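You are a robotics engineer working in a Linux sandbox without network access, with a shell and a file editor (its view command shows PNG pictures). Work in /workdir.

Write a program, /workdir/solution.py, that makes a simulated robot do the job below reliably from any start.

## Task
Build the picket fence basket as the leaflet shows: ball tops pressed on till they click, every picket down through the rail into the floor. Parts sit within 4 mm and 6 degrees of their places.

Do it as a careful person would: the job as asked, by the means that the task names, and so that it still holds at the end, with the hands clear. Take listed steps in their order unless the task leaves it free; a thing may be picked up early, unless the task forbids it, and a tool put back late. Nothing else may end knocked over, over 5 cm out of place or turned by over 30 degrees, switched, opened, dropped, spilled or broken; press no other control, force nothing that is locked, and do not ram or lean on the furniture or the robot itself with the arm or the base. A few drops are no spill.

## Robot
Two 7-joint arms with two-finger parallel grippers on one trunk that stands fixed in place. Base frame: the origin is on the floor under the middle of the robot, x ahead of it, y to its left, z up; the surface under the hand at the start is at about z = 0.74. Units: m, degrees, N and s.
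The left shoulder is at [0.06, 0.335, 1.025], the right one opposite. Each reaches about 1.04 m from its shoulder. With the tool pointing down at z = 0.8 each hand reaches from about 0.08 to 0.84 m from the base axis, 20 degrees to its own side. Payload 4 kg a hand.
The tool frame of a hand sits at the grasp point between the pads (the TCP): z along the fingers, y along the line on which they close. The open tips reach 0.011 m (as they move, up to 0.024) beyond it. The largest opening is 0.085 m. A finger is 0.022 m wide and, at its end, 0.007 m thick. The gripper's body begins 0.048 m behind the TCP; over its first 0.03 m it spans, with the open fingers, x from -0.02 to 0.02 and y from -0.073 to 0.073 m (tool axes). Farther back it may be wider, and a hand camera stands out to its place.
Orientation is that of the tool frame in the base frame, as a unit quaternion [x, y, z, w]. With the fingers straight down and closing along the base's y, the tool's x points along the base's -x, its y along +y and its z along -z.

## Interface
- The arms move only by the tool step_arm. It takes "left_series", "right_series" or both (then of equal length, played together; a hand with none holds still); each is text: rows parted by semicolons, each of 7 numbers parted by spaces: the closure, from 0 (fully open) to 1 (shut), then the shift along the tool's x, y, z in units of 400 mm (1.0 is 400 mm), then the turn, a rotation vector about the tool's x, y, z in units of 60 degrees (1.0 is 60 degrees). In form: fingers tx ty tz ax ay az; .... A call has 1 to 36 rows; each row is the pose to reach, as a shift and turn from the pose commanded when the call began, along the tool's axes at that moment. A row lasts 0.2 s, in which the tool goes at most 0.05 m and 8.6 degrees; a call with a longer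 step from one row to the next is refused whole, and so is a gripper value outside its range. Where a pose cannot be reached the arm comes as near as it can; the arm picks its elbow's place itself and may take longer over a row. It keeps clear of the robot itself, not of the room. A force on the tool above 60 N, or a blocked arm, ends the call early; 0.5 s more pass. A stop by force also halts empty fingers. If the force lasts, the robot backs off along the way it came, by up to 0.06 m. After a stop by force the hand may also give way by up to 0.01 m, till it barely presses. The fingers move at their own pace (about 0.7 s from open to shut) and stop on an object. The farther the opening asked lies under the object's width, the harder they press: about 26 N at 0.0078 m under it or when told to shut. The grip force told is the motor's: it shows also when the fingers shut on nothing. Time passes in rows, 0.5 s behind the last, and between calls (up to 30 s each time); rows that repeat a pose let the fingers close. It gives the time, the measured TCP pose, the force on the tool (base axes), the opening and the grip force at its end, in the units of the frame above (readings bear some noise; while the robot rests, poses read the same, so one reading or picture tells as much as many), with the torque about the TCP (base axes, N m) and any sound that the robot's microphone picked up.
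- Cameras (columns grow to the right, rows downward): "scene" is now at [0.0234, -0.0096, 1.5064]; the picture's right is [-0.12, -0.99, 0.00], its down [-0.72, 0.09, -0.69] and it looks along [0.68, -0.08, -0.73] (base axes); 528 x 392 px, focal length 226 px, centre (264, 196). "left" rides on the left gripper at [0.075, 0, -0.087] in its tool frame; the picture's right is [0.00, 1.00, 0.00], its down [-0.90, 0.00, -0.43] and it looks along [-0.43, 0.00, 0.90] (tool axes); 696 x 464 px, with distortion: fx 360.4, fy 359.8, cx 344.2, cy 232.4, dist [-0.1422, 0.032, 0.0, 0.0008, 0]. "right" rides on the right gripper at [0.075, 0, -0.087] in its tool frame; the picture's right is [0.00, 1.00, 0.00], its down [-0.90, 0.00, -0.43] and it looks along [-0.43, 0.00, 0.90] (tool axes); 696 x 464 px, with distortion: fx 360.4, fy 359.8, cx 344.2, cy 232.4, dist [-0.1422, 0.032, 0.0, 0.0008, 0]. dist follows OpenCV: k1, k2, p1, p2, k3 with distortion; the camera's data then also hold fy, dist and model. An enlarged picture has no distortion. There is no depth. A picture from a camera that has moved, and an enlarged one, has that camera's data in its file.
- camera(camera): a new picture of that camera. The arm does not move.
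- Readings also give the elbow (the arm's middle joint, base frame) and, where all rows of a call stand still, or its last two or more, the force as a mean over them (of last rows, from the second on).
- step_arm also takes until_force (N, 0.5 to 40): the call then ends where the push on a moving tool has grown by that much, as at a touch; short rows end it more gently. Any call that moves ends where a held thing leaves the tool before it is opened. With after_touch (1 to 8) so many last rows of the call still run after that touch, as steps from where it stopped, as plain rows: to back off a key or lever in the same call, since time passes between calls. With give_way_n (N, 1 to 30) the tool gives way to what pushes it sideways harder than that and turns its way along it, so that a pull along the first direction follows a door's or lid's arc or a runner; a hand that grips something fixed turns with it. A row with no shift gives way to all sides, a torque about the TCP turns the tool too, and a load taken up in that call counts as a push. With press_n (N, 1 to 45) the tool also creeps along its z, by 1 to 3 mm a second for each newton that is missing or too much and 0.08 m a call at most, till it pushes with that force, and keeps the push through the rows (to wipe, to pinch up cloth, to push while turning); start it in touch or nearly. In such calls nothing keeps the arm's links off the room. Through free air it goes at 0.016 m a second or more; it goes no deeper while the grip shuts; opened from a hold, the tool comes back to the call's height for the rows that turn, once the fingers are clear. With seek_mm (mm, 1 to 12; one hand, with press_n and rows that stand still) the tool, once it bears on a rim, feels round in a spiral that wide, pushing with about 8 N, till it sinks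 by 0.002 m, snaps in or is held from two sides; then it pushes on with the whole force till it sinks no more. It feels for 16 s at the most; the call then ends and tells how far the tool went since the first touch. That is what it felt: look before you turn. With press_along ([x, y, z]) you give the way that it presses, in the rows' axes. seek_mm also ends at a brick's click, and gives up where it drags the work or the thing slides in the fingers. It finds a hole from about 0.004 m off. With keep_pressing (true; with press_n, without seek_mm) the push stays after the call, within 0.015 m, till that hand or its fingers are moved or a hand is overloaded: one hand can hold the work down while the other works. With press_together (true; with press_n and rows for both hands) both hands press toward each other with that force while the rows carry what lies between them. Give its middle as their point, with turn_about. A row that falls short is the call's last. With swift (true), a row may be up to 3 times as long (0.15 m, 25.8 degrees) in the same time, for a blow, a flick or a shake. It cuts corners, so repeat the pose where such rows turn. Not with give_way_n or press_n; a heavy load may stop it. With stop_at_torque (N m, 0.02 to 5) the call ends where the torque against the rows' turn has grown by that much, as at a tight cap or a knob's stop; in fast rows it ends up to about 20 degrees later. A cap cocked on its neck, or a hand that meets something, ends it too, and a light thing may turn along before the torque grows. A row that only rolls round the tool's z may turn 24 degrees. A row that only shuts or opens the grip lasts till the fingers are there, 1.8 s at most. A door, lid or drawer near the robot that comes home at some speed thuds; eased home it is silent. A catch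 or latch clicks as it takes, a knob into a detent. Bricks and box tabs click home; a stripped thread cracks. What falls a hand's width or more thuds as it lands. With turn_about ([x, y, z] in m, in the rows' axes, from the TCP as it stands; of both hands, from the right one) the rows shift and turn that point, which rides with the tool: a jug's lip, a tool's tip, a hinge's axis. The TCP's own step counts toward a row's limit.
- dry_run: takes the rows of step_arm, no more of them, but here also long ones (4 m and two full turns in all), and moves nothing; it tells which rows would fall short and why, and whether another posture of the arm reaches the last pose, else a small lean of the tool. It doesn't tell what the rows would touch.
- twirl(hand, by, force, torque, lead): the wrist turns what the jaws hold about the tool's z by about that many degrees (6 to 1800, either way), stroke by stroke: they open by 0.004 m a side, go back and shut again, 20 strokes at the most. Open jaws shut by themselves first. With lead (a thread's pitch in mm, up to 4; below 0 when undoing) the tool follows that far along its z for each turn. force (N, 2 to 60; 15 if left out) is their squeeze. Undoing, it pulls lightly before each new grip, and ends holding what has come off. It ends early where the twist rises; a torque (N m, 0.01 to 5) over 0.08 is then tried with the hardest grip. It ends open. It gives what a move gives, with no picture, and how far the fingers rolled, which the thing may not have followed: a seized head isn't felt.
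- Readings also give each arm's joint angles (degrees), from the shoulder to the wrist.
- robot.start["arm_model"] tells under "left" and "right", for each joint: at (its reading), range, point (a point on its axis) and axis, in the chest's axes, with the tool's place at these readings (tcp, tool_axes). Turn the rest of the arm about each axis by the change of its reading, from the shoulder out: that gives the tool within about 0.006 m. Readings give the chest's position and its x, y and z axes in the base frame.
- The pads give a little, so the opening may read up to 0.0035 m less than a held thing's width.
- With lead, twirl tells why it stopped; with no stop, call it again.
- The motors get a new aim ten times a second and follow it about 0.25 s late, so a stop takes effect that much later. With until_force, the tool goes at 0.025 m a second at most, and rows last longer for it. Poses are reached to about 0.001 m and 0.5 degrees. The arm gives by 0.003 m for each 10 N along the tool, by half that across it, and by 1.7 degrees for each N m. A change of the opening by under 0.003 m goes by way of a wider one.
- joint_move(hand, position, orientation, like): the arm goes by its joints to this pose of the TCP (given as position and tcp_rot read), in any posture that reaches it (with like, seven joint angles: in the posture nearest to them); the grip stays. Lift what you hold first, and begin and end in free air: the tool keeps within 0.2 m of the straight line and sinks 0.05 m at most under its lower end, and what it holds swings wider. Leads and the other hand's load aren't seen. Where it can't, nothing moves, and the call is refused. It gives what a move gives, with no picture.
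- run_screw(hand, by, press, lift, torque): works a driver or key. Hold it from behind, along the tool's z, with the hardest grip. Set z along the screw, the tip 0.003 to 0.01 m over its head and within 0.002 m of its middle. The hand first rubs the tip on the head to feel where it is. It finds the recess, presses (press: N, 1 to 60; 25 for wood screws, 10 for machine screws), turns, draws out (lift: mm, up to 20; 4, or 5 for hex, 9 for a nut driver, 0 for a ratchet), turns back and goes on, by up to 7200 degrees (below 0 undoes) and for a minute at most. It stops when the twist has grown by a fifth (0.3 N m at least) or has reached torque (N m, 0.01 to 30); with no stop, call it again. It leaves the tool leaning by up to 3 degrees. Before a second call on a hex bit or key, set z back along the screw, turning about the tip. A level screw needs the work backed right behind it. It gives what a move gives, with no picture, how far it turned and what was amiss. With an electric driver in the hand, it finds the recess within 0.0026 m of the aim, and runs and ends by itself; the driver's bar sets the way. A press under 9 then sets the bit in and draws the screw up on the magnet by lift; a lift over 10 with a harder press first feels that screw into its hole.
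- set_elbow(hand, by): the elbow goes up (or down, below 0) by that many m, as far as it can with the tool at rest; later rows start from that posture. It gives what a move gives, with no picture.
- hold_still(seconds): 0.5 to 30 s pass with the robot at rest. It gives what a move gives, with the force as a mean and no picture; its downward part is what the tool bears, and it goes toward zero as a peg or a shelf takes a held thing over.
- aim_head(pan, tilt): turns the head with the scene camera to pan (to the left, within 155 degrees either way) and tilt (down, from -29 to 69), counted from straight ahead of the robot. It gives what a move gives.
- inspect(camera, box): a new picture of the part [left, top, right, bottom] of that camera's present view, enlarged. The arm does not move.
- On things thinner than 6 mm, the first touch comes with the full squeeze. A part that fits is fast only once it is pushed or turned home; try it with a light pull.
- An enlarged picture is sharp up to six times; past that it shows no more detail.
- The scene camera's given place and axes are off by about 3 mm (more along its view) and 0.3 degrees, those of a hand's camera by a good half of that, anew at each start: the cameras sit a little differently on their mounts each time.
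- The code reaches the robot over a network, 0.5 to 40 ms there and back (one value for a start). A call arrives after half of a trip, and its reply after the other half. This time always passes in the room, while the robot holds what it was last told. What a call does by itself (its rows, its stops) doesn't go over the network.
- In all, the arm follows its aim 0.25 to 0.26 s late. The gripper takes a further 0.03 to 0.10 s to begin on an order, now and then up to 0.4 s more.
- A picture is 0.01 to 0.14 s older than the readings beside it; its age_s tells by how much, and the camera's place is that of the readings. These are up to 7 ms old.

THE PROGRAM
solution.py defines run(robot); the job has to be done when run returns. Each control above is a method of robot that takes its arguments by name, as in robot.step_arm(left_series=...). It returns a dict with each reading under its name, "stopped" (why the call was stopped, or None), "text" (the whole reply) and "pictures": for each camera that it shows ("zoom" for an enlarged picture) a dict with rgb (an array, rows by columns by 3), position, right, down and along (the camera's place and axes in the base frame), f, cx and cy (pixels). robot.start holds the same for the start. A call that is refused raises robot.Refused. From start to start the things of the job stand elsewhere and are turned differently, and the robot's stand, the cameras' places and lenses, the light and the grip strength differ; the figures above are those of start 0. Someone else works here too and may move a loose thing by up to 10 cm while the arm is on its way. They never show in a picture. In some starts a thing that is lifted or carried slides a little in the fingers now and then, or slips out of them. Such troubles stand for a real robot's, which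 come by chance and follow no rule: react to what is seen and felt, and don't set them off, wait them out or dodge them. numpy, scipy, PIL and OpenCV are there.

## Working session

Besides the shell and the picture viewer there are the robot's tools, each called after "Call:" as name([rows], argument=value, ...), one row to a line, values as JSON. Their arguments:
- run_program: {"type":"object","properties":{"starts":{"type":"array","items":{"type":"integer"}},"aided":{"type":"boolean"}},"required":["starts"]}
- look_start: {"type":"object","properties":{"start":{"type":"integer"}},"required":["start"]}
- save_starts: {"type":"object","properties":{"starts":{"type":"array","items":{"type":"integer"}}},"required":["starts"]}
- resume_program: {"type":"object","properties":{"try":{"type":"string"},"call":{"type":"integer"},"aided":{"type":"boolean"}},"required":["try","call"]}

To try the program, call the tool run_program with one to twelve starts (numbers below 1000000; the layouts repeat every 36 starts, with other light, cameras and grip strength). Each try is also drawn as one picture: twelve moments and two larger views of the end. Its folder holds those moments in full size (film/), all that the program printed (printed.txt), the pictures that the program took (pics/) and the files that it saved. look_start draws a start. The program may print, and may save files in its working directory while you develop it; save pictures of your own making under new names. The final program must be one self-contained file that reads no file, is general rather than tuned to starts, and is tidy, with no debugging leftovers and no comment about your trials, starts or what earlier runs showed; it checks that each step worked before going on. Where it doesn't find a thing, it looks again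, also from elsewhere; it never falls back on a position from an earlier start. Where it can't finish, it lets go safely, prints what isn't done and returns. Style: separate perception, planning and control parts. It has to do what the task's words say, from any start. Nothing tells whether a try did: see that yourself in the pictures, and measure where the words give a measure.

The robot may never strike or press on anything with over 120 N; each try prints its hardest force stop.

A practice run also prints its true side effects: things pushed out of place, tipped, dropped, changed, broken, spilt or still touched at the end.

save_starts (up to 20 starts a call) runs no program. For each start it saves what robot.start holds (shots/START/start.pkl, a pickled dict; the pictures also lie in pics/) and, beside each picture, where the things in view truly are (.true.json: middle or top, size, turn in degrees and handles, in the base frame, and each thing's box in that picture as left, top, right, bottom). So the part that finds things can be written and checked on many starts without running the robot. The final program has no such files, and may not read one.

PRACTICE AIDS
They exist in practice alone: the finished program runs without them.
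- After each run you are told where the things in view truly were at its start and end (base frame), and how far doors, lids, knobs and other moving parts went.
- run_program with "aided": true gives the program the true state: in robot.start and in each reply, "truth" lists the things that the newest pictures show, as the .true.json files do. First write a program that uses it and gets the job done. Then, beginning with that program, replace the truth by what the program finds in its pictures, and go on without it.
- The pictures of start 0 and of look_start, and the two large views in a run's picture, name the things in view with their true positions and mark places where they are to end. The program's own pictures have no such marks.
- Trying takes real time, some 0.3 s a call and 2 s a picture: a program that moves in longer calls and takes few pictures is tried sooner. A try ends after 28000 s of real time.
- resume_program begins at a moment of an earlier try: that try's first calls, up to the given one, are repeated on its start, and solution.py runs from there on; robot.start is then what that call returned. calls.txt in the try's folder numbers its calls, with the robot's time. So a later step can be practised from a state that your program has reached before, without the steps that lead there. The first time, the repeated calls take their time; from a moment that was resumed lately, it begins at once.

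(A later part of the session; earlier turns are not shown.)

```bash
cd /workdir; cat src/50_plan.py
```

```text
# ----------------------------------------------------------------------------------------------
# Planning
# ----------------------------------------------------------------------------------------------

SIDES = {"left": 1, "right": -1}
FINGERS_DOWN = np.diag([-1.0, 1, -1, 1])
CAMERA_PLACE = np.array([0.075, 0, -0.087])
WRIST = Shape("wrist", (((-0.200, 0.046), (-0.160, 0.046)), ((-0.160, 0.038), (-0.100, 0.038))))
FULL_OPENING, FINGERTIP = 0.085, 0.024
ROW_SHIFT, ROW_TURN = 0.040, 7.2


def tool_axes(yaw, pitch=0.0):
    """At yaw 0 the hand's camera is on the robot's side; a positive pitch lifts it."""
    return turn(yaw * EZ) @ FINGERS_DOWN @ turn(pitch * EY)


class Arm:
    """An arm's reach and postures. bench: the tray's pose when first seen, in the bench's middle."""

    SWIVEL = 12

    def __init__(self, side, model, chest):
        self.side, self.sign, self.bench = side, SIDES[side], np.eye(4)
        self.points, self.axes = carry(chest, model["point"]), np.array(model["axis"])
        self.readings, self.limits = np.array(model["at"]), np.array(model["range"])
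        self.tool = chest @ shift(model["tcp"])
        self.tool[:3, :3] = np.transpose(model["tool_axes"])
        self.shoulder = self.points[1]
        chain = [*self.points[1::2], origin(self.tool)]
        self.upper, self.fore, self.hand = np.linalg.norm(np.diff(chain, axis=0), axis=1)
        self.straight_tool, _, straight_axes = self.links(np.zeros(7))
        self.senses = np.sign(straight_axes.sum(1))

    @property
    def rest(self):
        y = np.clip(origin(self.bench)[1] + self.sign * (BENCH_HALF - 0.17), -0.46, 0.46)
        return shift(0.46, y, 1.08) @ tool_axes(140 * self.sign)

    def serves(self, point):
        """Whether the hand may work here while the other one rests."""
        return self.sign * carry(inverse(self.bench), point)[1] > -0.15

    def links(self, joints):
        """The tool's pose and each joint's place and axis."""
        pose, points, axes = np.eye(4), [], []
        for point, joint_axis, angle in zip(self.points, self.axes, joints - self.readings):
            points.append(carry(pose, point))
            axes.append(pose[:3, :3] @ joint_axis)
            pose = pose @ shift(point) @ turn(joint_axis * angle) @ shift(-point)
        return pose @ self.tool, np.array(points), np.array(axes)

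    def is_clear(self, joints):
        """Whether a posture is off the joints' ends, the head and whatever stands beside the bench."""
        tool, points, _ = self.links(joints)
        across = carry(inverse(self.bench), [points[3], points[5], origin(tool)])[:, 1]
        return (np.all((joints > self.limits[:, 0] + 2) & (joints < self.limits[:, 1] - 2))
                and np.all(np.abs(across) < BENCH_HALF - 0.105) and np.hypot(*points[3, :2]) > 0.2
                and abs(joints[0]) < 105)

    def tracked(self, joints, path):
        """The postures along a path when the joints move as little as they can."""
        for goal in path:
            for share in (1 / 3, 1 / 2, 1):
                tool, points, axes = self.links(joints)
                jacobian = np.vstack([np.cross(axes, origin(tool) - points).T, axes.T])
                miss = np.r_[origin(goal) - origin(tool), np.radians(turn_of(goal @ inverse(tool)))]
                step = jacobian.T @ np.linalg.solve(jacobian @ jacobian.T + 1e-6 * np.eye(6), miss)
                joints = joints + share * np.degrees(step)
            yield joints

    def can_follow(self, joints, path):
        return all(self.is_clear(after) and after[3] > 10 and np.abs(after - before).max() < 35
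                   for before, after in itertools.pairwise(itertools.chain([joints], self.tracked(joints, path))))

    def postures_for(self, start, path):
        """Postures at start from which the path can be followed."""
        postures = (self.joints(start, swivel) for swivel in (12, 0, 25, -12, 40, -25, 55, -40))
        return (posture for posture in postures if self.can_follow(posture, path))

    def joints(self, poses, swivel=SWIVEL):
        """Joint angles, within a few degrees, with the elbow swung outward from its highest place."""
        line = origin(poses) - self.hand * axis(poses, 2) - self.shoulder
        length, along = np.linalg.norm(line, axis=-1, keepdims=True), unit(line)
        left = unit(np.cross(EZ, along))
        aside = np.cos(np.radians(swivel)) * np.cross(along, left) + np.sin(np.radians(swivel)) * self.sign * left
        cosine = np.clip((self.upper ** 2 + length ** 2 - self.fore ** 2) / (2 * self.upper * length),
                         -0.99999, 0.99999)
        upper = cosine * along + np.sqrt(1 - cosine ** 2) * aside
        fore = unit(line - self.upper * upper)
        hinge = unit(np.cross(upper, fore))

        def link_frame(link):
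            return np.stack([np.cross(hinge, link), hinge, link], -1)

        def ball_joint(m, way):
            return [np.arctan2(way * m[..., 1, 2], way * m[..., 0, 2]), way * np.arccos(np.clip(m[..., 2, 2], -1, 1)),
                    np.arctan2(way * m[..., 2, 1], -way * m[..., 2, 0])]

        shoulder = link_frame(upper)
        wrist = np.swapaxes(link_frame(fore), -1, -2) @ poses[..., :3, :3] @ self.straight_tool[:3, :3].T
        angles = [*ball_joint(shoulder, np.where(shoulder[..., 2, 0] < 0, 1, -1)),
                  np.arccos(np.clip(np.sum(upper * fore, -1), -1, 1)), *ball_joint(wrist, 1)]
        return np.degrees(np.stack(angles, -1)) * self.senses

    def strain(self, poses):
        """0 for an easy pose, more near the joints' ends or a straight joint, infinite out of reach."""
        joints = self.joints(poses)
        outward = self.sign * carry(inverse(self.bench), origin(poses) - self.hand * axis(poses, 2))[..., 1]
        bend, wrist, roll = (np.abs(joints[..., i]) for i in (3, 5, 6))
        room = np.stack([bend, self.limits[3, 1] - bend, wrist, self.limits[5, 1] - wrist,
                         self.limits[6, 1] - roll, BENCH_HALF - outward, outward + BENCH_HALF], -1)
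        least, easy = np.array([[16, 4, 12, 6, 25, 0.13, 0.38], [40, 14, 25, 20, 75, 0.2, 0.5]])
        strain = 3 * np.sum(np.maximum((easy - room) / (easy - least), 0) ** 2, -1)
        return np.where(np.all(room >= least, -1), strain, np.inf)


def spread(start, end, spacing):
    distance = np.linalg.norm(np.subtract(end, start))
    return np.linspace(start, end, int(np.ceil(distance / spacing)) + 1)


def box_points(low, high, spacing):
    ticks, faces = [spread(a, b, spacing) for a, b in zip(low, high)], []
    for i in range(3):
        face = ticks[:i] + [ticks[i][[0, -1]]] + ticks[i + 1:]
        faces.append(np.stack(np.meshgrid(*face), -1).reshape(-1, 3))
    return np.concatenate(faces)


@cache
def shape_points(shape, spacing):
    """Points on a part's surface, in its frame."""
    if shape is RAIL:
        points = box_points((-RAIL_HALF[0], -RAIL_HALF[1], 0), (*RAIL_HALF, RAIL_THICKNESS), spacing)
        openings = [(0, 0, RAIL_WINDOW)] + [(x, y, np.roll(SLOT_HALF, angle // 90)) for _, x, y, angle in PICKET_PLACES]
        return points[np.all([np.any(np.abs(points[:, :2] - (x, y)) >= half, 1) for x, y, half in openings], 0)]
    corners = [(shape.foot, 0), *shape.profile, (shape.top, 0)]
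    sections = np.concatenate([spread(a, b, spacing) for a, b in itertools.pairwise(corners)])
    half = shape.thickness / 2
    return np.concatenate([
        box_points((-half, -width, z), (half, width, z), spacing) if half
        else edge_circle(z * EZ, width, 1, count=int(2 * np.pi * width / spacing) + 1)[:, 0]
        for z, width in sections])


@cache
def tray_points(spacing):
    return np.concatenate([box_points((x0, y0, MAT_Z), (x1, y1, top), spacing) for x0, x1, y0, y1, top in TRAY_BLOCKS])


@cache
def leaflet_points(spacing):
    ridge = carry(turn(LEAFLET_LEAN * EY), LEAFLET_HEIGHT * EZ)
    slopes = np.concatenate([spread(0 * EX, ridge, 1.4 * spacing), spread(ridge, 1.7 * ridge[0] * EX, 1.4 * spacing)])
    return (slopes[:, None] + spread(-LEAFLET_HALF * EY, LEAFLET_HALF * EY, spacing)).reshape(-1, 3)


@cache
def hand_points(opening, spacing=0.0035):
    """Points on the hand's surface, in the tool frame."""
    inner = opening / 2
    finger = [(FINGERTIP, 0.011, inner + 0.007), (0.018, 0.011, inner + 0.013), (-0.012, 0.011, inner + 0.014),
              (-0.018, 0.015, inner + 0.031), (-0.030, 0.019, inner + 0.035), (-0.066, 0.019, 0.067)]
    sections = np.concatenate([spread(a, b, spacing) for a, b in itertools.pairwise(finger)])
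    finger = np.concatenate([spread((*a, z), (*b, z), spacing) for z, x, y in sections
                             for a, b in itertools.pairwise([(x, inner), (x, y), (-x, y), (-x, inner), (x, inner)])])
    lens = shift(CAMERA_PLACE) @ turn(-25.5 * EY)
    return np.concatenate([
        finger, finger * (1, -1, 1),
        box_points((-0.019, -0.040, -0.048), (0.019, 0.040, -0.048), spacing),
        box_points((-0.055, -0.020, -0.083), (-0.030, 0.020, -0.083), spacing),
        box_points((-0.055, -0.020, -0.125), (-0.055, 0.020, -0.083), spacing * 2),
        box_points((0.035, -0.046, -0.165), (0.080, 0.046, -0.138), spacing * 2),
        shape_points(WRIST, spacing * 2),
        edge_circle(-0.100 * EZ, 0.038, 1, count=72)[:, 0],
        carry(lens, box_points((-0.013, -0.013, -0.026), (0.013, 0.013, 0), spacing)),
        carry(lens, box_points((-0.050, -0.006, -0.008), (-0.013, 0.006, -0.008), spacing)),
    ])


class Relief:
    """The heights of all that stands on the table, also grown by each of several margins."""

    CELL, CORNER, CELLS = 0.001, np.array([-0.45, -0.70]), np.array([1050, 1400])
    MARGINS = (0.001, 0.002, 0.004, 0.007, 0.011, 0.020)

    def __init__(self, kit, leaflet, parts):
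        self.kit, self.leaflet, self.parts = kit, leaflet, parts
        self.ground = np.full(self.CELLS, TABLE_Z, np.float32)
        for x0, x1, y0, y1, top in [(*MAT_X, *MAT_Y, MAT_Z)] + TRAY_BLOCKS:
            (i0, i1), (j0, j1) = self.cells(np.array([(x0, y0), (x1, y1)]))
            self.ground[i0:i1 + 1, j0:j1 + 1] = top
        self.heights = self.ground.copy()
        clouds = [carry(pose, shape_points(shape, 0.7 * self.CELL)) for shape, pose in parts]
        if leaflet is not None:
            clouds.append(carry(leaflet, leaflet_points(0.7 * self.CELL)))
        for cloud in clouds:
            local = carry(inverse(kit), cloud)
            np.maximum.at(self.heights, self.cells(local), local[:, 2].astype(np.float32))
        self.grown, grown, flat = [], self.heights, np.maximum(self.ground, MAT_Z) + 0.001
        for before, margin in itertools.pairwise((0,) + self.MARGINS):
            size = 2 * round((margin - before) / self.CELL) + 1
            grown = cv2.dilate(grown, cv2.getStructuringElement(cv2.MORPH_ELLIPSE, (size, size)))
            self.grown.append(np.where(grown > flat, grown + margin / 2, grown))

    @cached_property
    def bare(self):
        return Relief(self.kit, self.leaflet, [])

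    @cached_property
    def tree(self):
        return KDTree(np.concatenate([carry(pose, shape_points(shape, 0.002)) for shape, pose in self.parts]))

    def cells(self, local):
        index = np.clip(np.rint((local[..., :2] - self.CORNER) / self.CELL), 0, self.CELLS - 1).astype(int)
        return index[..., 0], index[..., 1]

    def height_at(self, points):
        return origin(self.kit)[2] + self.heights[self.cells(carry(inverse(self.kit), points))]

    def ground_at(self, points):
        return origin(self.kit)[2] + self.ground[self.cells(carry(inverse(self.kit), points))]

    def sunk_share(self, shape, poses):
        """The share of a part that would stick in the tray or the table at each of these poses."""
        core = origin(poses)[..., None, :] + cutout(shape)[1] @ np.swapaxes(poses[..., :3, :3], -1, -2)
        return np.mean(core[..., 2] < self.ground_at(core) + (-0.002 if shape.thickness else 0.005), -1)

    def clearance(self, pose, points):
        """The widest margin with which a body can come straight down to this pose; 0 if it can't."""
        local = carry(inverse(self.kit) @ pose, points)
        for margin, grown in zip(self.MARGINS[::-1], self.grown[::-1]):
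            local = local[local[:, 2] < grown[self.cells(local)]]
            if not len(local):
                return margin
        return 0.0

    def room(self, pose, points):
        """The widest margin round a body at this pose, where it may reach under other things."""
        margin = self.bare.clearance(pose, points)
        if margin:
            margin = min(margin, self.tree.query(carry(pose, points), distance_upper_bound=0.012)[0].min() - 0.0005)
        return max((less for less in self.MARGINS if less <= margin), default=0.0)

    def lift(self, pose, points):
        """How far over this pose a body is free to move sideways."""
        local = carry(inverse(self.kit) @ pose, points)
        return np.max(np.maximum(self.grown[-1][self.cells(local)], 0) - local[:, 2]) + 0.010

    def hover(self, pose, points):
        return raised(pose, max(self.lift(pose, points), 0))


def straight_path(start, end, step=ROW_SHIFT, twist_like=0.0):
    """Poses a row apart, from after start to end. The lean and the twist change evenly."""
    leans = [swing(-EZ, axis(pose, 2)) for pose in (start, end)]
    yaws = [yaw_of(turn(-lean) @ pose @ FINGERS_DOWN) for lean, pose in zip(leans, (start, end))]
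    twist = wrap(yaws[1] - yaws[0] - twist_like) + twist_like
    way, lean = origin(end) - origin(start), leans[1] - leans[0]
    count = max(1, int(np.ceil(max(np.linalg.norm(way) / step, np.hypot(np.linalg.norm(lean), twist) / ROW_TURN))))
    while True:
        path = [shift(origin(start) + way * a) @ turn(leans[0] + lean * a) @ tool_axes(yaws[0] + twist * a)
                for a in np.linspace(0, 1, count + 1)]
        if all(gap(a, b)[1] <= ROW_TURN + 0.5 for a, b in itertools.pairwise(path)):
            return path[1:]
        count += 1


def crossing_path(arm, relief, start, end, points):
    """A path up from start and over all obstacles to a pose at or above end."""
    rolls = arm.joints(np.array([start, end]))[:, 6]
    line = [start] + straight_path(start, end, 0.012, twist_like=arm.sign * (rolls[0] - rolls[1]))
    needs = np.array([origin(pose)[2] + relief.lift(pose, points) for pose in line])
    needs[[0, -1]] = np.maximum(needs[[0, -1]], (origin(start)[2], origin(end)[2]))
    heights = needs.copy()
    for i, j in itertools.combinations(range(len(line)), 2):
        heights[i:j + 1] = np.maximum(heights[i:j + 1], np.linspace(needs[i], needs[j], j - i + 1))
    arch = [raised(pose, height - origin(pose)[2]) for pose, height in zip(line, heights)]
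    path = straight_path(start, arch[0], 0.03) + arch[:1] if heights[0] > origin(start)[2] else [start]
    for pose, following in itertools.pairwise(arch[1:]):
        distance, angle = gap(path[-1], following)
        if distance > ROW_SHIFT or angle > ROW_TURN:
            path += straight_path(path[-1], pose)
    return path + straight_path(path[-1], arch[-1])


def routes(arm, relief, start, end, points):
    """Paths from start to over end: the direct one, then ones by way of easy poses."""
    yield crossing_path(arm, relief, start, end, points)
    for like in (end, start):
        easy = shift(origin(arm.rest) * (1, 0.5, 0.95) - origin(like)) @ like
        first = crossing_path(arm, relief, start, easy, points)
        yield first + crossing_path(arm, relief, first[-1], end, points)


def viewing_pose(target, yaw, pitch, distance, off_axis=12):
    """A tool pose whose camera sees the target clear of the fingers, this far off the tool's z."""
    return (shift(target) @ tool_axes(yaw, pitch)
            @ shift(-CAMERA_PLACE - distance * axis(turn(-off_axis * EY), 2)))
```

```bash
cd /workdir; cat src/55_grasp.py
```

```text
NARROWNESS = dict(zip(Relief.MARGINS, (24, 12, 4, 1.2, 0.3, 0)))
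SLIDE_ALLOWANCE = 0.010

# A rough grasp lets the part turn as the fingers shut; only a fitting one leaves room to put it in its place.
ROUGH, FIRM, FITTING = range(3)


@dataclass(frozen=True, eq=False)
class Grasp:
    """A tool pose in a part's frame, with the part's width there and the opening in which to come."""
    tool: np.ndarray
    width: float
    opening: float
    cost: float = 0.0
    grade: int = FITTING

    def has_caught(self, width):
        return abs(width - self.width) < (0.008 if self.grade == ROUGH else 0.003)


def pinch(point, yaw, pitch, depth):
    """A tool pose that has this point between the pads, this deep behind the fingertips."""
    return shift(point) @ tool_axes(yaw, pitch) @ shift(0, 0, depth - FINGERTIP)


def pinch_reaching(point, yaw, pitch, depth, way):
    """A pinch on the line through a point along a way, whose fingertips reach just as far as that point."""
    tool = pinch(point, yaw, pitch, depth)
    corners = carry(tool, [(x, 0, FINGERTIP) for x in (-0.011, 0.011)])
    return shift(-way * np.max((corners - point) @ way)) @ tool


def ball_grasps():
    for pitch in (*np.arange(-60, 61, 7.5), -112, -97, -82, 82, 97, 112):
        for depth, aside, cost in ((0.012, 0, 0), (0.009, 0, 0.5), (0.005, 0, 2.5), (0.005, 0.006, 4)):
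            yield Grasp(pinch(0 * EZ, 0, pitch, depth) @ shift(aside * np.sign(pitch), 0, 0), 0.024, 0.036, cost,
                        FITTING if abs(pitch) <= 45 and not aside else FIRM)
    lying = turn(BALL_LYING_TILT * EY)
    open_pinches = itertools.product((*range(30, 180, 30), *range(210, 360, 30)), ((-20, 0), (0, 0), (20, 0)))
    beside_a_wall = itertools.product(range(0, 360, 15), ((-25, 0.0065), (25, -0.0065)))
    for yaw, (pitch, aside) in (*open_pinches, *beside_a_wall):
        tool = pinch_reaching(carry(lying, BALL.middle) - 0.009 * EZ, yaw, pitch, 0.009, -EZ)
        tool = shift(aside * axis(tool_axes(yaw), 0)) @ tool
        yield Grasp(inverse(lying) @ tool, 0.028, 0.042, 5 + 3 * bool(aside), ROUGH)


def rail_grasps():
    for (x, y, yaw, cost), flip, pitch in itertools.product(((-0.064, 0, 90, 0), (0, 0.088, 0, 6)), (0, 180),
                                                            (-30, -15, 0, 15, 30)):
        for z, extra in ((-0.007, 0), (0.001, 4)):
            yield Grasp(pinch_reaching((x, y, z), yaw + flip, pitch, 0.011, -EZ), 0.024, 0.040,
                        cost + extra + abs(pitch) / 15)


def stick_grasps(shape):
    """Pinches from the top end, and crosswise ones for a stick that has fallen."""
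    width = shape.thickness or 0.018
    heights = {POST: (0.060, 0.080), PICKET: (0.1105, 0.118, 0.124), HEART: (0.130, 0.142)}[shape]
    for (rank, height), pitch in itertools.product(enumerate(heights), np.arange(-45, 46, 7.5)):
        yield Grasp(pinch_reaching(height * EZ, 90, pitch, 0.012, -EZ), width, width + 0.017, 4 * rank)
    if shape is POST:
        places, bites = (0.027, 0.042, 0.058, 0.084), [(90, width, 0.0075, 0.016, 1), (90, width, 0.003, 0.006, 4)]
    else:
        places, bites = (0.014, 0.035, 0.058, 0.082, 0.112), [
            (90, width, 0.0075, 0.016, 2), (0, 0.024, 0.007, 0.014, 1),
            (0, 0.024, 0.0021, 0.014, 2), (0, 0.024, 0.0021, 0.005, 4)]
    for (yaw, across, past, slack, cost), z, angle, sign in itertools.product(bites, places, range(45, 136, 15), (-1, 1)):
        way = axis(tool_axes(yaw, 90 * sign), 2)
        tool = pinch_reaching(z * EZ + past * way, yaw, angle * sign, 0, way)
        yield Grasp(raised(tool, -0.009 * np.cos(np.radians(angle))), across, across + slack, cost,
                    FITTING if shape is POST and angle <= 60 and z > 0.05 else FIRM)


@cache
def grasps_for(shape):
    return list(ball_grasps() if shape is BALL else rail_grasps() if shape is RAIL else stick_grasps(shape))


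def like_poses(shape, pose):
    """The poses in which a part looks as in this one."""
    return np.array([pose @ turn(angle * EZ) for angle in range(0, 360, 180 if shape.thickness else 15)])


def loaded_hand(opening, shape, hold):
    """Points on the hand and on the part that it holds at this pose in the tool frame."""
    part = shape_points(shape, 0.005)
    return np.concatenate([hand_points(opening), carry(hold, part), carry(hold, part - SLIDE_ALLOWANCE * EZ)])


@dataclass
class Stance:
    """A way for one hand to hold a part at a pose. way_out leads from there to under the open sky."""
    side: str
    pose: np.ndarray
    grasp: Grasp
    way_out: np.ndarray
    cost: float
    roll: float

    @property
    def tool(self):
        return self.pose @ self.grasp.tool


def ways_out(relief, shape, pose):
    """Shifts that bring a part out from under other things, shortest first."""
    slimming = (0, 0.8, 0.88) if shape.thickness else (0.55, 0.55, 0.8)
    core = shape.middle + (shape_points(shape, 0.002) - shape.middle) * slimming
    start, ways = raised(pose, 0.003), []
    if shape is RAIL or (shape is not BALL and tilt_of(pose) < 12) or relief.clearance(start, core):
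        ways.append(0 * EZ)
    for way in [axis(turn(heading * EZ), 0) for heading in range(0, 360, 45)] + [axis(pose, 2), -axis(pose, 2)]:
        for step in range(1, 25):
            moved = shift(0.005 * step * way) @ start
            if not relief.room(raised(moved, 0.002), core):
                break
            if step in (3, 6, 12, 24) and relief.clearance(moved, core) >= 0.007:
                ways.append(origin(moved) - origin(pose))
    return sorted(ways, key=np.linalg.norm) or [0 * EZ]


def way_for_hand(relief, tool, points, ways):
    """The first of these ways by which a hand can come and go, with its cost; None if there is none."""
    room = None
    for way in ways:
        if way.any():
            room = relief.room(tool, points) if room is None else room
            if room < 0.002:
                return None
        margin = relief.clearance(shift(way) @ tool, points)
        for step in spread(0 * EZ, way, 0.01)[:-1]:
            margin = margin and min(margin, relief.room(shift(step) @ tool, points))
        if margin >= (0.002 if way.any() else 0.001):
            return way, NARROWNESS[margin] + 3 * way.any() + np.linalg.norm(way) / 0.05
    return None


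def stances(arms, relief, shape, pose, ways=(0 * EZ,), grasps=None):
    """The stances that are clear and in reach, by hand and grasp."""
    found, poses = defaultdict(list), like_poses(shape, pose)
    arms = [arm for arm in arms if arm.serves(carry(pose, shape.middle))]
    for grasp in grasps_for(shape) if grasps is None else grasps:
        tools = poses @ grasp.tool
        leans, slants = np.degrees(np.arccos(np.clip(-tools[:, 2, 2], -1, 1))), np.abs(tools[:, 2, 1])
        body, clear = loaded_hand(grasp.opening, shape, inverse(grasp.tool))[::3], []
        for i in np.flatnonzero((leans < 63) & (slants < (0.8 if shape.thickness else 0.3 if grasp.grade > ROUGH else 0.1))):
            access = way_for_hand(relief, tools[i], hand_points(grasp.opening), ways)
            if access:
                door = shift(access[0]) @ tools[i]
                clear.append((i, access[0], raised(door, max(relief.lift(door, body), 0.06)),
                              grasp.cost + access[1] + (leans[i] / 25) ** 2 + 6 * slants[i] ** 2))
        for arm in arms if clear else ():
            numbers, exits, hovers, costs = map(np.array, zip(*clear))
            costs = costs + np.maximum(arm.strain(tools[numbers]), arm.strain(hovers))
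            for like, way, cost, roll in zip(poses[numbers], exits, costs, arm.joints(tools[numbers])[:, 6]):
                if np.isfinite(cost):
                    found[arm.side, grasp].append(Stance(arm.side, like, grasp, way, cost, roll))
    return found


@dataclass
class Transfer:
    """A pick and a put. With an offer, the part changes hands at that pose of the first hand.

    spin then turns the part's frame of the pick into that of the put.
    """
    cost: float = np.inf
    pick: Stance = None
    put: Stance = None
    offer: np.ndarray = None
    spin: np.ndarray = None


def cheapest(options):
    return min(options, key=lambda option: option.cost, default=Transfer())


def best_transfer(picks, puts, side_costs):
    return cheapest(Transfer(pick.cost + put.cost + abs(pick.roll - put.roll) / 120 + side_costs[pick.side], pick, put)
                    for key in picks if key in puts for pick in picks[key] for put in puts[key])


def handovers(arms, shape, pick, puts):
    """Transfers in which the other hand takes the part over, in the air above the bench's middle."""
    def effort(arm, tools, roll):
        from_its_side = (arm.sign * tools[:, 1, 2] < -0.35) & (tools[:, 2, 2] < -0.25)
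        return np.where(from_its_side, arm.strain(tools) + np.abs(arm.joints(tools)[:, 6] - roll) / 120
                        + 2 * tools[:, 0, 2] ** 2 + 6 * (1 + tools[:, 2, 2]) ** 2, np.inf)

    giver, taker = sorted(arms, key=lambda arm: arm.side != pick.side)
    offers = np.array([shift(0.47, 0.03 * giver.sign, TABLE_HEIGHT + 0.32) @ tool_axes(yaw, pitch)
                       for yaw in range(0, 360, 15) for pitch in range(-70, 71, 10)])
    giving = effort(giver, offers, pick.roll)
    offers, giving = offers[np.isfinite(giving)], giving[np.isfinite(giving)]
    first_hand = KDTree(carry(pick.grasp.tool, hand_points(pick.grasp.opening)))
    for put in [cheapest(options) for (side, _), options in puts.items() if side == taker.side and len(offers)]:
        for spin in like_poses(shape, np.eye(4))[::1 if shape.thickness else 3]:
            second_hand = carry(spin @ put.grasp.tool, hand_points(put.grasp.opening)[::3])
            if np.isinf(first_hand.query(second_hand, distance_upper_bound=0.012)[0]).all():
                costs = giving + effort(taker, offers @ inverse(pick.grasp.tool) @ spin @ put.grasp.tool, put.roll)
                if np.isfinite(costs.min()):
                    yield Transfer(pick.cost + put.cost + costs.min() + 2, pick, put, offers[np.argmin(costs)], spin)


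def best_handover(arms, shape, picks, puts):
    best = Transfer()
    for pick in sorted(map(cheapest, picks.values()), key=lambda pick: pick.cost)[:40]:
        if pick.cost + 6 < best.cost:
            best = cheapest([best, *handovers(arms, shape, pick, puts)])
    return best


def easiest(arm, start, options):
    """Of pairs of a pose and its cost, the pose that suits the arm best; None if none is in reach."""
    if not options:
        return None
    poses, costs = map(np.array, zip(*options))
    costs = costs + arm.strain(poses) + np.abs(arm.joints(poses)[:, 6] - arm.joints(start)[6]) / 120
    return poses[np.argmin(costs)] if np.isfinite(costs.min()) else None


def viewpoint(arm, relief, start, target, distance, yaws, sight, slant_cost):
    """A free pose from which a hand sees the target, about along this sight. yaws: each with its cost."""
    options = []
    for (yaw, cost), pitch, off_axis in itertools.product(yaws, range(-36, 49, 12), (12, 18)):
        pose = relief.hover(viewing_pose(target, yaw, pitch, distance, off_axis), hand_points(FULL_OPENING)[::3])
        options.append((pose, cost + slant_cost * np.linalg.norm(swing(target - carry(pose, CAMERA_PLACE), sight))))
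    return easiest(arm, start, options)


def pressing_pose(arm, relief, start, top):
    """A pose in which the shut fingertips lie on a part's top."""
    tools = [(pinch(top, yaw, pitch, 0), pitch) for yaw in range(0, 360, 30) for pitch in range(-20, 21, 10)]
    margins = [relief.clearance(tool, hand_points(0)) for tool, _ in tools]
    return easiest(arm, start, [(tool, NARROWNESS[margin] + (pitch / 8) ** 2)
                                for (tool, pitch), margin in zip(tools, margins) if margin])


PUSHING_GRASPS = [grasp for grasp in grasps_for(PICKET) if not grasp.cost and round(tilt_of(grasp.tool)) in (165, 180)]
PUSHING_HEIGHT = 0.002


def pushers(height, tips_easily):
    """Ways to push a thing along x, with the shut fingertips or with a held picket, from the origin on.

    Each is a grasp or None, the tool's pose, the points of the hand and its picket, and a cost.
    A thing that tips easily is best pushed at its foot, by a picket that leans back.
    """
    bare = [(None, tool_axes(yaw, pitch), abs(pitch) / 15 + 9 * tips_easily)
            for yaw in range(0, 360, 90) for pitch in (-30, -15, 0, 15, 30)]
    armed = [(grasp, turn(lean * EY) @ turn(flip * EZ) @ grasp.tool, 4 + abs(lean + 16) / 10 + 6 * tips_easily * (lean >= 0))
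             for lean in (-32, -16, 0, 14) for flip in (0, 180) for grasp in PUSHING_GRASPS]
    for grasp, tool, cost in bare + armed:
        points = hand_points(0)[::2]
        if grasp:
            points = np.concatenate([points, carry(inverse(grasp.tool), shape_points(PICKET, 0.003))])
        x, y, z = carry(tool, points).T
        low = z < z.min() + height - PUSHING_HEIGHT
        for aside in (0, -0.006, 0.006):
            start = shift(-x[low].max(), aside - y[low].mean(), PUSHING_HEIGHT - z.min()) @ tool
            yield grasp, start, points, cost + 3 * bool(aside)


def free_pushes(relief, shape, pose):
    """For each way along which a part can slide on its level: the frame at its rear, and how far it may go."""
    body, middle = carry(pose, shape_points(shape, 0.003)), carry(pose, shape.middle)
    level = body[:, 2].min()
    core = middle + 0.94 * (body - middle)
    if shape is BALL:
        headings = yaw_of(relief.kit) + np.arange(0, 360, 7.5)
    else:
        headings = yaw_of(pose @ turn(-90 * EY)) + np.array([0, -8, 8, 180, 172, 188, 90, 270])
    for heading in headings:
        way, lengths = axis(turn(heading * EZ), 0), []
        for length in np.arange(0.01, 0.2, 0.01):
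            end, moved = middle + length * way, core + length * way
            if (np.max(relief.height_at(moved) - moved[:, 2], initial=0, where=relief.height_at(moved) < level + 0.05) > 0.002
                    or relief.tree.query(moved, distance_upper_bound=0.002)[0].min() < 0.0012
                    or np.abs(relief.ground_at(end + edge_circle(0 * EZ, 0.0085, 1)[:, 0]) - level).max() > 0.003
                    or np.max(relief.ground_at(moved)) > level + 0.003
                    or carry(inverse(relief.kit), end)[0] < MAT_X[0] - 0.022):
                break
            lengths.append(length)
        if lengths:
            rear = middle + (np.min((body - middle) @ way) - 0.003) * way
            yield shift(*rear[:2], level) @ turn(heading * EZ), np.array(lengths)


def plain_pinches(shape, pose):
    """A sample of the pinches that take a part from about above, each as a tool pose and an opening."""
    pinches = [(tool, grasp.opening) for grasp in grasps_for(shape) for tool in like_poses(shape, pose) @ grasp.tool
               if tilt_of(tool) > 148 and abs(tool[2, 1]) < 0.1]
    return [pinches[i] for i in np.random.default_rng(0).permutation(len(pinches))[:90]]


def pinching_cost(arms, relief, pinches, push):
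    tools = shift(push) @ np.array([tool for tool, _ in pinches])
    in_reach = np.any([(arm.strain(tools) < 4) & arm.serves(origin(tools).mean(0)) for arm in arms], 0)
    costs = sorted(NARROWNESS.get(relief.clearance(tool, hand_points(opening)[::2]), 60) if reached else 60
                   for tool, (_, opening), reached in zip(tools, pinches, in_reach))
    return 0.8 * costs[0] + 0.2 * np.mean(costs[:20]) if costs[0] < 10 else np.inf


@dataclass
class Stroke:
    """A push from the tool pose start, with the fingertips or with a picket held in this grasp."""
    cost: float
    side: str
    grasp: Grasp
    start: np.ndarray
    push: np.ndarray


def strokes(arms, relief, shape, pose):
    """Strokes that push a part to where a hand can take it, best first."""
    found, pinches = [], plain_pinches(shape, pose)
    tools = list(pushers(np.ptp(carry(pose, shape_points(shape, 0.003))[:, 2]), tilt_of(pose) < 20))
    for rear, lengths in free_pushes(relief, shape, pose) if pinches else ():
        pushes = lengths[:, None] * axis(rear, 0)
        ends = lengths / 0.04 + [pinching_cost(arms, relief, pinches, push) for push in pushes]
        for grasp, tool, points, cost in tools if np.isfinite(ends.min()) else ():
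            track = np.array([shift(push) @ rear @ tool for push in (0 * EX, *pushes)])
            margins = list(itertools.takewhile(bool, (relief.clearance(step, points) for step in track)))
            narrow = np.array([NARROWNESS[margin] / 2 for margin in margins] + [np.inf] * (len(track) - len(margins)))
            for arm in arms if len(margins) > 1 else ():
                strain = np.maximum(arm.strain(track), arm.strain(raised(track, 0.18 if grasp else 0.1)))
                effort = np.maximum.accumulate(np.where(list(map(arm.serves, origin(track))), narrow + strain, np.inf))
                costs = cost + ends + effort[1:]
                found.append(Stroke(costs.min(), arm.side, grasp, track[0], pushes[np.argmin(costs)]))
    return sorted((stroke for stroke in found if np.isfinite(stroke.cost)), key=lambda stroke: stroke.cost)
```

```bash
cd /workdir; cat src/58_bench.py src/59_planner.py src/60_control.py
```

```text
@dataclass(eq=False)
class Place:
    """Where a part may go, in the kit's frame. mouths: the heights over it at which it must find a hole."""
    shape: Shape
    pose: np.ndarray
    mouths: tuple = ()
    colour: str = ""
    step: int = 0

    @property
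    def grade(self):
        """The least grade of grasp with which a part can be put here."""
        return FITTING if self.step else FIRM if tilt_of(self.pose) < 5 else ROUGH

    def __str__(self):
        x, y, _ = origin(self.pose) * 1000
        return f"{self.colour} {self.shape.name} at ({x:.0f}, {y:.0f}) mm from the floor's middle".strip()


@dataclass(eq=False)
class Part:
    """A part with its last known pose.

    state: 'known', 'unsure' (to be measured), 'lost' (to be searched for) or 'missing' (searched for in vain).
    vetted: whether it was considered, since it came to lie there, if it has to be moved out of the way.
    """
    shape: Shape
    pose: np.ndarray
    colour: str = ""
    state: str = "known"
    place: Place = None
    vetted: bool = False
    attempts: int = 0
    failed_grasps: tuple = ()

    def __str__(self):
        return f"{self.colour} {self.shape.name}".strip()

    @property
    def paint(self):
        return self.colour or ("wood" if self.shape is POST else "white")

    @property
    def middle(self):
        return carry(self.pose, self.shape.middle)

    @property
    def points(self):
        return carry(self.pose, shape_points(self.shape, 0.004))

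    @property
    def fitted(self):
        return self.place is not None and self.place.step > 0

    def put(self, pose, state="known", place=None):
        self.pose, self.state, self.place, self.vetted = pose, state, place, False


def leaflet_places():
    pin_top = POST_SEAT + POST.top
    return ([Place(POST, shift(x, y, POST_SEAT), (-POST_SEAT,), step=2) for x, y in HOLES]
            + [Place(RAIL, shift(0, 0, RAIL_SEAT), (pin_top - RAIL_SEAT,), step=3)]
            + [Place(BALL, shift(x, y, BALL_SEAT), (pin_top - BALL_SEAT - BALL.foot,), step=4) for x, y in HOLES]
            + [Place(HEART if colour == "red" else PICKET, shift(x, y, PICKET_SEAT) @ turn(angle * EZ),
                     (RAIL_SEAT + RAIL_THICKNESS - PICKET_SEAT, -PICKET_SEAT), colour, 5 if colour == "white" else 6)
               for colour, x, y, angle in PICKET_PLACES])


def holders(shape):
    """Places on the tray where a part can wait in the attitude in which it is fitted."""
    if shape is BALL:
        return [Place(BALL, shift(x, y, MAT_Z - BALL.foot))
                for x, y in ((-0.145, 0), (-0.145, -0.045), (-0.145, 0.045), (-0.145, -0.085), (-0.145, 0.085), (0, 0.25))]
    if shape is RAIL:
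        return [Place(RAIL, shift(RAIL_REST))]
    if shape is POST:
        return [Place(POST, shift(socket), (0.021,)) for socket in POST_SOCKETS]
    return [Place(shape, shift(socket), (0.023,)) for socket in PICKET_SOCKETS]


def beds(shape):
    """Places on the mat where a fallen part can be laid down, to be taken up in a better grip."""
    height, tilt = (BALL_RADIUS, BALL_LYING_TILT) if shape is BALL else (0.009, 90)
    middle = 0 * EZ if shape is BALL else shape.middle
    spots = [(-0.155, y, heading) for y in (0, -0.05, 0.05) for heading in (90, 270, 60, 120, 240, 300)]
    spots += [(0, 0.25, heading) for heading in (0, 180, 30, 150, 210, 330)]
    return [Place(shape, shift(x, y, MAT_Z + height) @ turn(heading * EZ) @ turn(tilt * EY) @ shift(-middle))
            for x, y, heading in spots if shape is not RAIL]


def open_spots(shape):
    """Places with no holder where a part can be stood."""
    return [Place(shape, shift(x, y, z - shape.foot) @ turn(90 * (shape is not RAIL) * EZ))
            for x, y, z in ((0.02, 0.25, MAT_Z), (0, 0, 0), (-0.135, 0, MAT_Z))]


class Bench:
    """What is known of the things on the bench."""

    def __init__(self):
        self.kit = self.leaflet = None
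        self.parts, self.places = [], leaflet_places()
        self.shaken = False

    def standing(self, *without):
        return [part for part in self.parts if part.state in ("known", "unsure") and part not in without]

    def strays(self, *without):
        return [part for part in self.standing(*without) if part.place is None]

    def loose(self, shape, colour=""):
        return [part for part in self.standing() if part.shape is shape and part.colour == colour and not part.fitted]

    def open_places(self):
        return [place for place in self.places if all(part.place is not place for part in self.parts)]

    def solids(self, *without):
        return [(part.shape, part.pose) for part in self.standing(*without)]

    def relief(self, *without):
        return Relief(self.kit, self.leaflet, self.solids(*without))

    def pose_of(self, place):
        return self.kit @ place.pose

    def free(self, places, part):
        """Those of the places that nothing but this part stands in or close to."""
        relief = self.relief(part)
        return [place for place in places if relief.clearance(
            raised(self.pose_of(place), max(place.mouths, default=0) + 0.002), shape_points(part.shape, 0.003)) >= 0.007]

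    def strays_over(self, part, pose):
        """The stray things that a part would touch on its way straight up from this pose."""
        sweep = KDTree(np.concatenate([carry(raised(pose, height), shape_points(part.shape, 0.004))
                                       for height in np.arange(0, 0.1, 0.006)]))
        return [other for other in self.strays(part) if sweep.query(other.points)[0].min() < 0.004]

    def has_room_for(self, part, pose):
        """Whether a part can be at this pose without sticking in the tray or in another part."""
        relief, core = self.relief(part), carry(pose, cutout(part.shape)[1])
        inside = np.any([shape.contains(carry(inverse(other), core)) for shape, other in relief.parts], 0)
        return np.mean(inside & (relief.tree.query(core)[0] < 0.01)) + relief.sunk_share(part.shape, pose) < 0.35

    def settle(self, part, pose):
        """Records a part's measured pose, squared up with the socket or the level that it rests on."""
        shape, middle, tilt = part.shape, carry(pose, part.shape.middle), tilt_of(pose)
        for place in holders(shape):
            if place.mouths and tilt < 5 and np.linalg.norm(middle - carry(self.pose_of(place), shape.middle)) < 0.004:
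                return part.put(self.pose_of(place), place=place)
        if shape is POST or (shape is not RAIL and tilt > 30 and abs(pose[2, 1]) < 0.12):
            sunk = Relief(self.kit, None, []).ground_at(middle) + (shape.thickness / 2 or shape.half_width(0.05)) - middle[2]
            if abs(tilt - 90) < 2 and abs(sunk) < 0.002:
                middle, tilt = middle + sunk * EZ, 90
            heading = np.degrees(np.arctan2(pose[1, 2], pose[0, 2]))
            pose = shift(middle) @ turn(heading * EZ) @ turn(tilt * EY) @ shift(-shape.middle)
        part.put(pose)

    def move_kit(self, kit):
        for part in self.parts:
            if part.place:
                part.pose = kit @ inverse(self.kit) @ part.pose
        self.kit = kit

    def resting(self, ball):
        """A ball top's measured pose, set down on the level that it is nearest to."""
        rise = -BALL.foot if tilt_of(ball) < 45 else BALL_RADIUS
        levels = Relief(self.kit, None, []).ground_at(origin(ball) + edge_circle(0 * EZ, 0.003, 1)[:, 0]) + rise
        change = min(levels - origin(ball)[2], key=lambda change: abs(change - 0.002))
        return raised(ball, change) if -0.005 < change < 0.009 else ball


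@dataclass
class Plan:
    """What to do with a part: a transfer to a place, or a stroke, perhaps with a picket taken by this pick."""
    cost: float = np.inf
    part: Part = None
    transfer: Transfer = None
    place: Place = None
    stroke: Stroke = None
    picket: Part = None
    pick: Stance = None


class Planner:
    """Finds the cheapest way to get a part to where it should go."""

    EASY, HANDY = 16, 5

    def __init__(self, bench, arms, side_costs):
        self.bench, self.arms, self.side_costs = bench, arms, side_costs

    def picks(self, part, relief, pose, grade=ROUGH):
        grasps = [grasp for grasp in grasps_for(part.shape) if grasp.grade >= grade and grasp not in part.failed_grasps]
        if part.place or pose is not part.pose:
            return stances(self.arms, relief, part.shape, pose, grasps=grasps)
        ways = ways_out(relief, part.shape, pose)
        return stances(self.arms, relief, part.shape, pose, ways[:1], grasps) or stances(
            self.arms, relief, part.shape, pose, ways[1:], grasps)

    def transfer(self, part, relief, picks, places):
        """The best way to bring a part to one of these places without letting go of it."""
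        plans, side_costs = [Plan()], self.side_costs(part.middle)
        for place in places:
            puts = stances(self.arms, relief, part.shape, self.bench.pose_of(place),
                           grasps=list(dict.fromkeys(grasp for _, grasp in picks if grasp.grade >= place.grade)))
            transfer = best_transfer(picks, puts, side_costs)
            plans.append(Plan(transfer.cost + 3 * (not place.step), part, transfer, place))
        return cheapest(plans)

    def handover(self, part, relief, picks, places):
        plans = [Plan()]
        grasps = [grasp for grasp in grasps_for(part.shape) if grasp.grade == FITTING and tilt_of(grasp.tool) > 149]
        for place in places if picks and part.shape not in (BALL, RAIL) else ():
            puts = stances(self.arms, relief, part.shape, self.bench.pose_of(place), grasps=grasps)
            transfer = best_handover(self.arms, part.shape, picks, puts)
            plans.append(Plan(transfer.cost + 3 * (not place.step), part, transfer, place))
            if transfer.cost < self.EASY:
                break
        return cheapest(plans)

    def finish(self, part, relief, picks, places):
        plan = self.transfer(part, relief, picks, places)
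        return plan if plan.cost < 10 else cheapest([plan, self.handover(part, relief, picks, places)])

    def detour(self, part, relief, picks, places):
        """The best way to lay a fallen part down where a hand gets a better grip of it."""
        plans = [Plan()]
        firsts = [self.transfer(part, relief, picks, [bed]) for bed in self.bench.free(beds(part.shape), part)]
        for first in sorted(firsts, key=lambda plan: plan.cost):
            if first.cost + 8 < cheapest(plans).cost:
                again = self.picks(part, relief, self.bench.pose_of(first.place), FIRM)
                plans.append(replace(first, cost=first.cost + self.finish(part, relief, again, places).cost * 0.7))
        return cheapest(plans)

    def push(self, part, relief):
        """The best way to push a part out of a gap that is too narrow for the hand."""
        bench, found = self.bench, strokes(self.arms, relief, part.shape, part.pose)[:40]
        plans = [Plan()] + [Plan(stroke.cost + 14, part, stroke=stroke) for stroke in found if not stroke.grasp]
        armed = [stroke for stroke in found if stroke.grasp]
        for picket in [other for other in bench.standing() if armed and other.shape is PICKET and other.place]:
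            picks = stances(self.arms, bench.relief(picket), PICKET, picket.pose, grasps=PUSHING_GRASPS)
            for stroke, arm in itertools.product(armed, self.arms):
                plans += [Plan(stroke.cost + 14 + pick.cost + abs(pick.roll - arm.joints(stroke.start)[6]) / 120
                               + 5 * picket.fitted, part, stroke=stroke, picket=picket, pick=pick)
                          for pick in picks.get((arm.side, stroke.grasp), ()) if arm.side == stroke.side]
        return cheapest(plans)

    def fit(self, part, place):
        """The best way to take a part straight to its place."""
        relief = self.bench.relief(part)
        return self.transfer(part, relief, self.picks(part, relief, part.pose, FITTING), [place])

    def retrieve(self, part, places):
        """The best next step to bring a stray part to one of these places or to a holder."""
        relief, places = self.bench.relief(part), places + self.bench.free(holders(part.shape), part)
        picks = self.picks(part, relief, part.pose)
        plan = self.finish(part, relief, picks, places)
        if plan.cost > self.EASY and picks and tilt_of(part.pose) > 20:
            plan = cheapest([plan, self.detour(part, relief, picks, places)])
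        if plan.cost > 2 * self.EASY and (part.shape is BALL or tilt_of(part.pose) > 80):
            plan = cheapest([plan, self.push(part, relief)])
        return plan

    def is_awkward(self, ball):
        """Whether a ball top is in the way, or would be hard to get at once the basket's frame stands."""
        bench = self.bench
        frame = [(place.shape, bench.pose_of(place)) for place in bench.places if place.step < 5]
        others = [(shape, pose) for shape, pose in bench.solids(ball) if shape not in (POST, RAIL)]
        found = stances(self.arms, Relief(bench.kit, bench.leaflet, frame + others), BALL, ball.pose,
                        grasps=[grasp for grasp in grasps_for(BALL) if grasp.grade == FITTING])
        by_rail = any(np.linalg.norm(carry(inverse(rail.pose), origin(ball.pose)) + RAIL_HALF[0] * EX) < 0.06
                      for rail in bench.loose(RAIL))
        log("gather", mm(carry(inverse(bench.kit), origin(ball.pose))), cheapest(itertools.chain(*found.values())).cost, by_rail)
        return cheapest(itertools.chain(*found.values())).cost > self.HANDY or by_rail or tilt_of(ball.pose) > 20


# ----------------------------------------------------------------------------------------------
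# Control
# ----------------------------------------------------------------------------------------------

ANY_YAW = [(yaw, 0) for yaw in range(0, 360, 30)]
FREE_HEIGHT = TABLE_HEIGHT + 0.28


class Camera:
    def __init__(self, robot, name, hand=None):
        self.robot, self.name, self.hand = robot, name, hand
        self.seat, self.gain, self.offset = np.zeros(6), np.ones(3), np.zeros(3)
        self.last = View(robot.start["pictures"][name])
        if hand:
            self.offset = self.last.eye - carry(hand.pose, CAMERA_PLACE)
            self.mount = inverse(hand.pose) @ self.last.told

    def develop(self, picture):
        return View(picture, self.seat, self.gain, self.offset)

    def picture(self):
        self.last = self.develop(self.robot.camera(camera=self.name)["pictures"][self.name])
        return self.last

    def zoom(self, points, margin):
        """An enlarged picture of these points and a margin round them."""
        pose = self.hand.pose @ self.mount if self.hand else self.last.told
        around = np.reshape(points, (-1, 1, 3)) + margin * np.concatenate([pose[:3, :2].T, -pose[:3, :2].T])
        pixels, size = self.last.project(around.reshape(-1, 3), pose), self.last.size
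        extent = size * np.clip(np.max(np.ptp(pixels, axis=0) / size), 1 / 6, 0.9)
        corner = np.clip((pixels.min(0) + pixels.max(0) - extent) / 2, 0, size - extent)
        box = [int(value) for value in (*corner, *(corner + extent))]
        return self.develop(self.robot.inspect(camera=self.name, box=box)["pictures"]["zoom"])


class Hand:
    """One arm with its gripper. aim is the pose last commanded, pose the one last measured.

    While it has a part in its fingers, hold is the part's pose in the tool frame.
    While it reaches under something or to the other hand, door is the pose from which it is free to rise.
    """

    def __init__(self, robot, side):
        self.robot, self.side = robot, side
        self.arm = Arm(side, robot.start["arm_model"][side], shift(robot.start["chest position"]))
        self.snaps = 0
        self.read(robot.start)
        self.aim, self.opening = self.pose, FULL_OPENING
        self.part = self.grasp = self.hold = self.door = None
        self.camera = Camera(robot, side, self)

    def read(self, reply):
        self.pose = shift(reply[f"{self.side}_position"])
        self.pose[:3, :3] = Rotation.from_quat(reply[f"{self.side}_tcp_rot"]).as_matrix()
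        self.width, self.force = reply[f"{self.side}_grip_width"], np.array(reply[f"{self.side}_ft_force"])
        self.joints = np.array(reply[f"{self.side}_joint angles"])
        self.stopped, self.report = reply["stopped"], reply["text"]
        self.snaps += any(line.startswith("heard") and ("snap" in line or "click" in line)
                          for line in self.report.splitlines())

    def order(self, control, **arguments):
        try:
            self.read(control(**arguments))
        except self.robot.Refused as refusal:
            raise Setback(f"the {self.side} arm refused a move: {refusal}") from refusal

    @property
    def body(self):
        """Points on the hand and on what it holds, in the tool frame."""
        if self.part:
            return loaded_hand(self.grasp.opening, self.part.shape, self.hold)
        return hand_points(max(self.opening, round(self.width, 2)))

    def follow(self, path, **guards):
        """Goes along poses that lie a row apart. Tells whether it got to their end with no stop."""
        path = list(path)
        while path:
            start, rows = self.aim, []
            while path and len(rows) < 36 and gap(start, path[0])[1] < 160:
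                end = path.pop(0)
                step = inverse(start) @ end
                rows.append([1 - self.opening / FULL_OPENING, *origin(step) / 0.4, *turn_of(step) / 60])
            series = "; ".join(" ".join(f"{value:.5f}" for value in row) for row in rows)
            self.order(self.robot.step_arm, **{f"{self.side}_series": series}, **guards)
            arrived = self.update_aim(start, end)
            self.check_hold()
            if not arrived:
                return False
        return True

    def update_aim(self, start, end):
        way, (distance, angle) = origin(end) - origin(start), gap(self.pose, end)
        hindered = "out of reach" in self.report or "leant on" in self.report
        arrived = not (self.stopped or hindered or distance > 0.015 or angle > 4)
        if self.stopped and "row's line" in self.report:
            self.aim = shift(unit(way) * (unit(way) @ (origin(self.pose) - origin(start)))) @ start
        elif not arrived:
            self.aim = self.pose
        elif distance > 0.0018 + 0.008 * np.linalg.norm(way) and np.linalg.norm(self.force) < 2.5:
            self.aim = shift(origin(self.pose) - origin(end)) @ end
        else:
            self.aim = end
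        return arrived

    def check_hold(self):
        if self.part and self.width < 0.0015:
            part, self.part = self.part, None
            part.put(self.pose @ self.hold, "lost")
            raise Setback(f"the {part} slipped out of the fingers")

    def go(self, pose, step=ROW_SHIFT, settle=0, **guards):
        return self.follow(straight_path(self.aim, pose, step) + [pose] * settle, **guards)

    def feel(self, pose, step=0.004, force=5):
        """Goes straight to a pose unless it meets something. Tells whether it got there."""
        return self.go(pose, step, until_force=force)

    def rise(self, height):
        self.go(raised(self.aim, height), 0.012)

    def withdraw(self):
        if self.door is not None:
            self.feel(self.door, 0.005)
        self.door = None

    def set_opening(self, opening):
        self.opening = opening
        self.follow([self.aim])

    def swing_to(self, pose, posture):
        """Goes to a pose in free air by the joints, ending in this posture."""
        self.order(self.robot.joint_move, hand=self.side, position=origin(pose).tolist(), like=posture.tolist(),
                   orientation=Rotation.from_matrix(pose[:3, :3]).as_quat().tolist())
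        self.aim = self.pose if self.stopped else pose
        self.check_hold()


class Mover:
    """Takes the hands across the bench, one at a time, while the other rests at its side."""

    def __init__(self, robot, bench):
        self.bench, self.working = bench, []
        self.hands = {side: Hand(robot, side) for side in SIDES}
        self.arms = [hand.arm for hand in self.hands.values()]

    def nearest_hand(self, point):
        lean = 0.06 * sum(hand.arm.sign for hand in self.working)
        return self.hands["left" if point[1] - origin(self.bench.kit)[1] / 2 + lean > 0 else "right"]

    def side_costs(self, point):
        """What it costs each hand to work here: for taking over, and for reaching across."""
        across = carry(inverse(self.bench.kit), point)[1]
        return {side: (hand not in self.working) + max(-SIDES[side] * across, 0) / 0.1 for side, hand in self.hands.items()}

    def travel(self, hand, pose, alone=True):
        """Goes to a pose, or as low over it as the hand is free to move sideways."""
        hand.withdraw()
        if alone:
            self.park(but=hand)
        if hand not in self.working:
            self.working.append(hand)
        path = self.find_route(hand, self.bench.relief(hand.part), pose)
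        if not hand.follow(path + path[-1:] * 2):
            raise Setback("an arm was stopped on its way")

    def find_route(self, hand, relief, pose):
        """A path that the arm can follow; for that it may first take another posture, here or at its rest."""
        arm, body = hand.arm, hand.body
        for path in routes(arm, relief, hand.aim, pose, body):
            if arm.can_follow(hand.joints, path + straight_path(path[-1], raised(pose, -0.04))):
                return path
        hand.go(raised(hand.aim, max(relief.lift(hand.aim, body) + 0.04, 0)), 0.03)
        for start in (hand.aim, arm.rest):
            for path in routes(arm, relief, start, pose, body):
                for posture in arm.postures_for(start, path + straight_path(path[-1], pose)):
                    if start is arm.rest:
                        hand.go(raised(hand.aim, max(FREE_HEIGHT - carry(hand.aim, body)[:, 2].min(), 0)), 0.03)
                    if start is arm.rest or all(map(arm.is_clear, np.linspace(hand.joints, posture, 6)[1:])):
                        hand.swing_to(start, posture)
                        return path
        raise Setback("no way leads to where the hand has to go")

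    def park(self, but=None):
        for hand in sorted(self.working, key=lambda hand: hand.part is not None):
            if hand is not but:
                rest = hand.arm.rest
                self.travel(hand, rest, alone=False)
                if np.abs(hand.joints - hand.arm.joints(rest)).max() > 30:
                    hand.swing_to(rest, hand.arm.joints(rest))
                self.working.remove(hand)

    def look(self, hand, target, distance, yaws=ANY_YAW, slant_cost=0.2, sight=-EZ):
        pose = viewpoint(hand.arm, self.bench.relief(), hand.aim, target, distance, yaws, sight, slant_cost)
        if pose is None:
            raise Setback("no hand can look there")
        hand.opening = FULL_OPENING
        self.travel(hand, pose)
```

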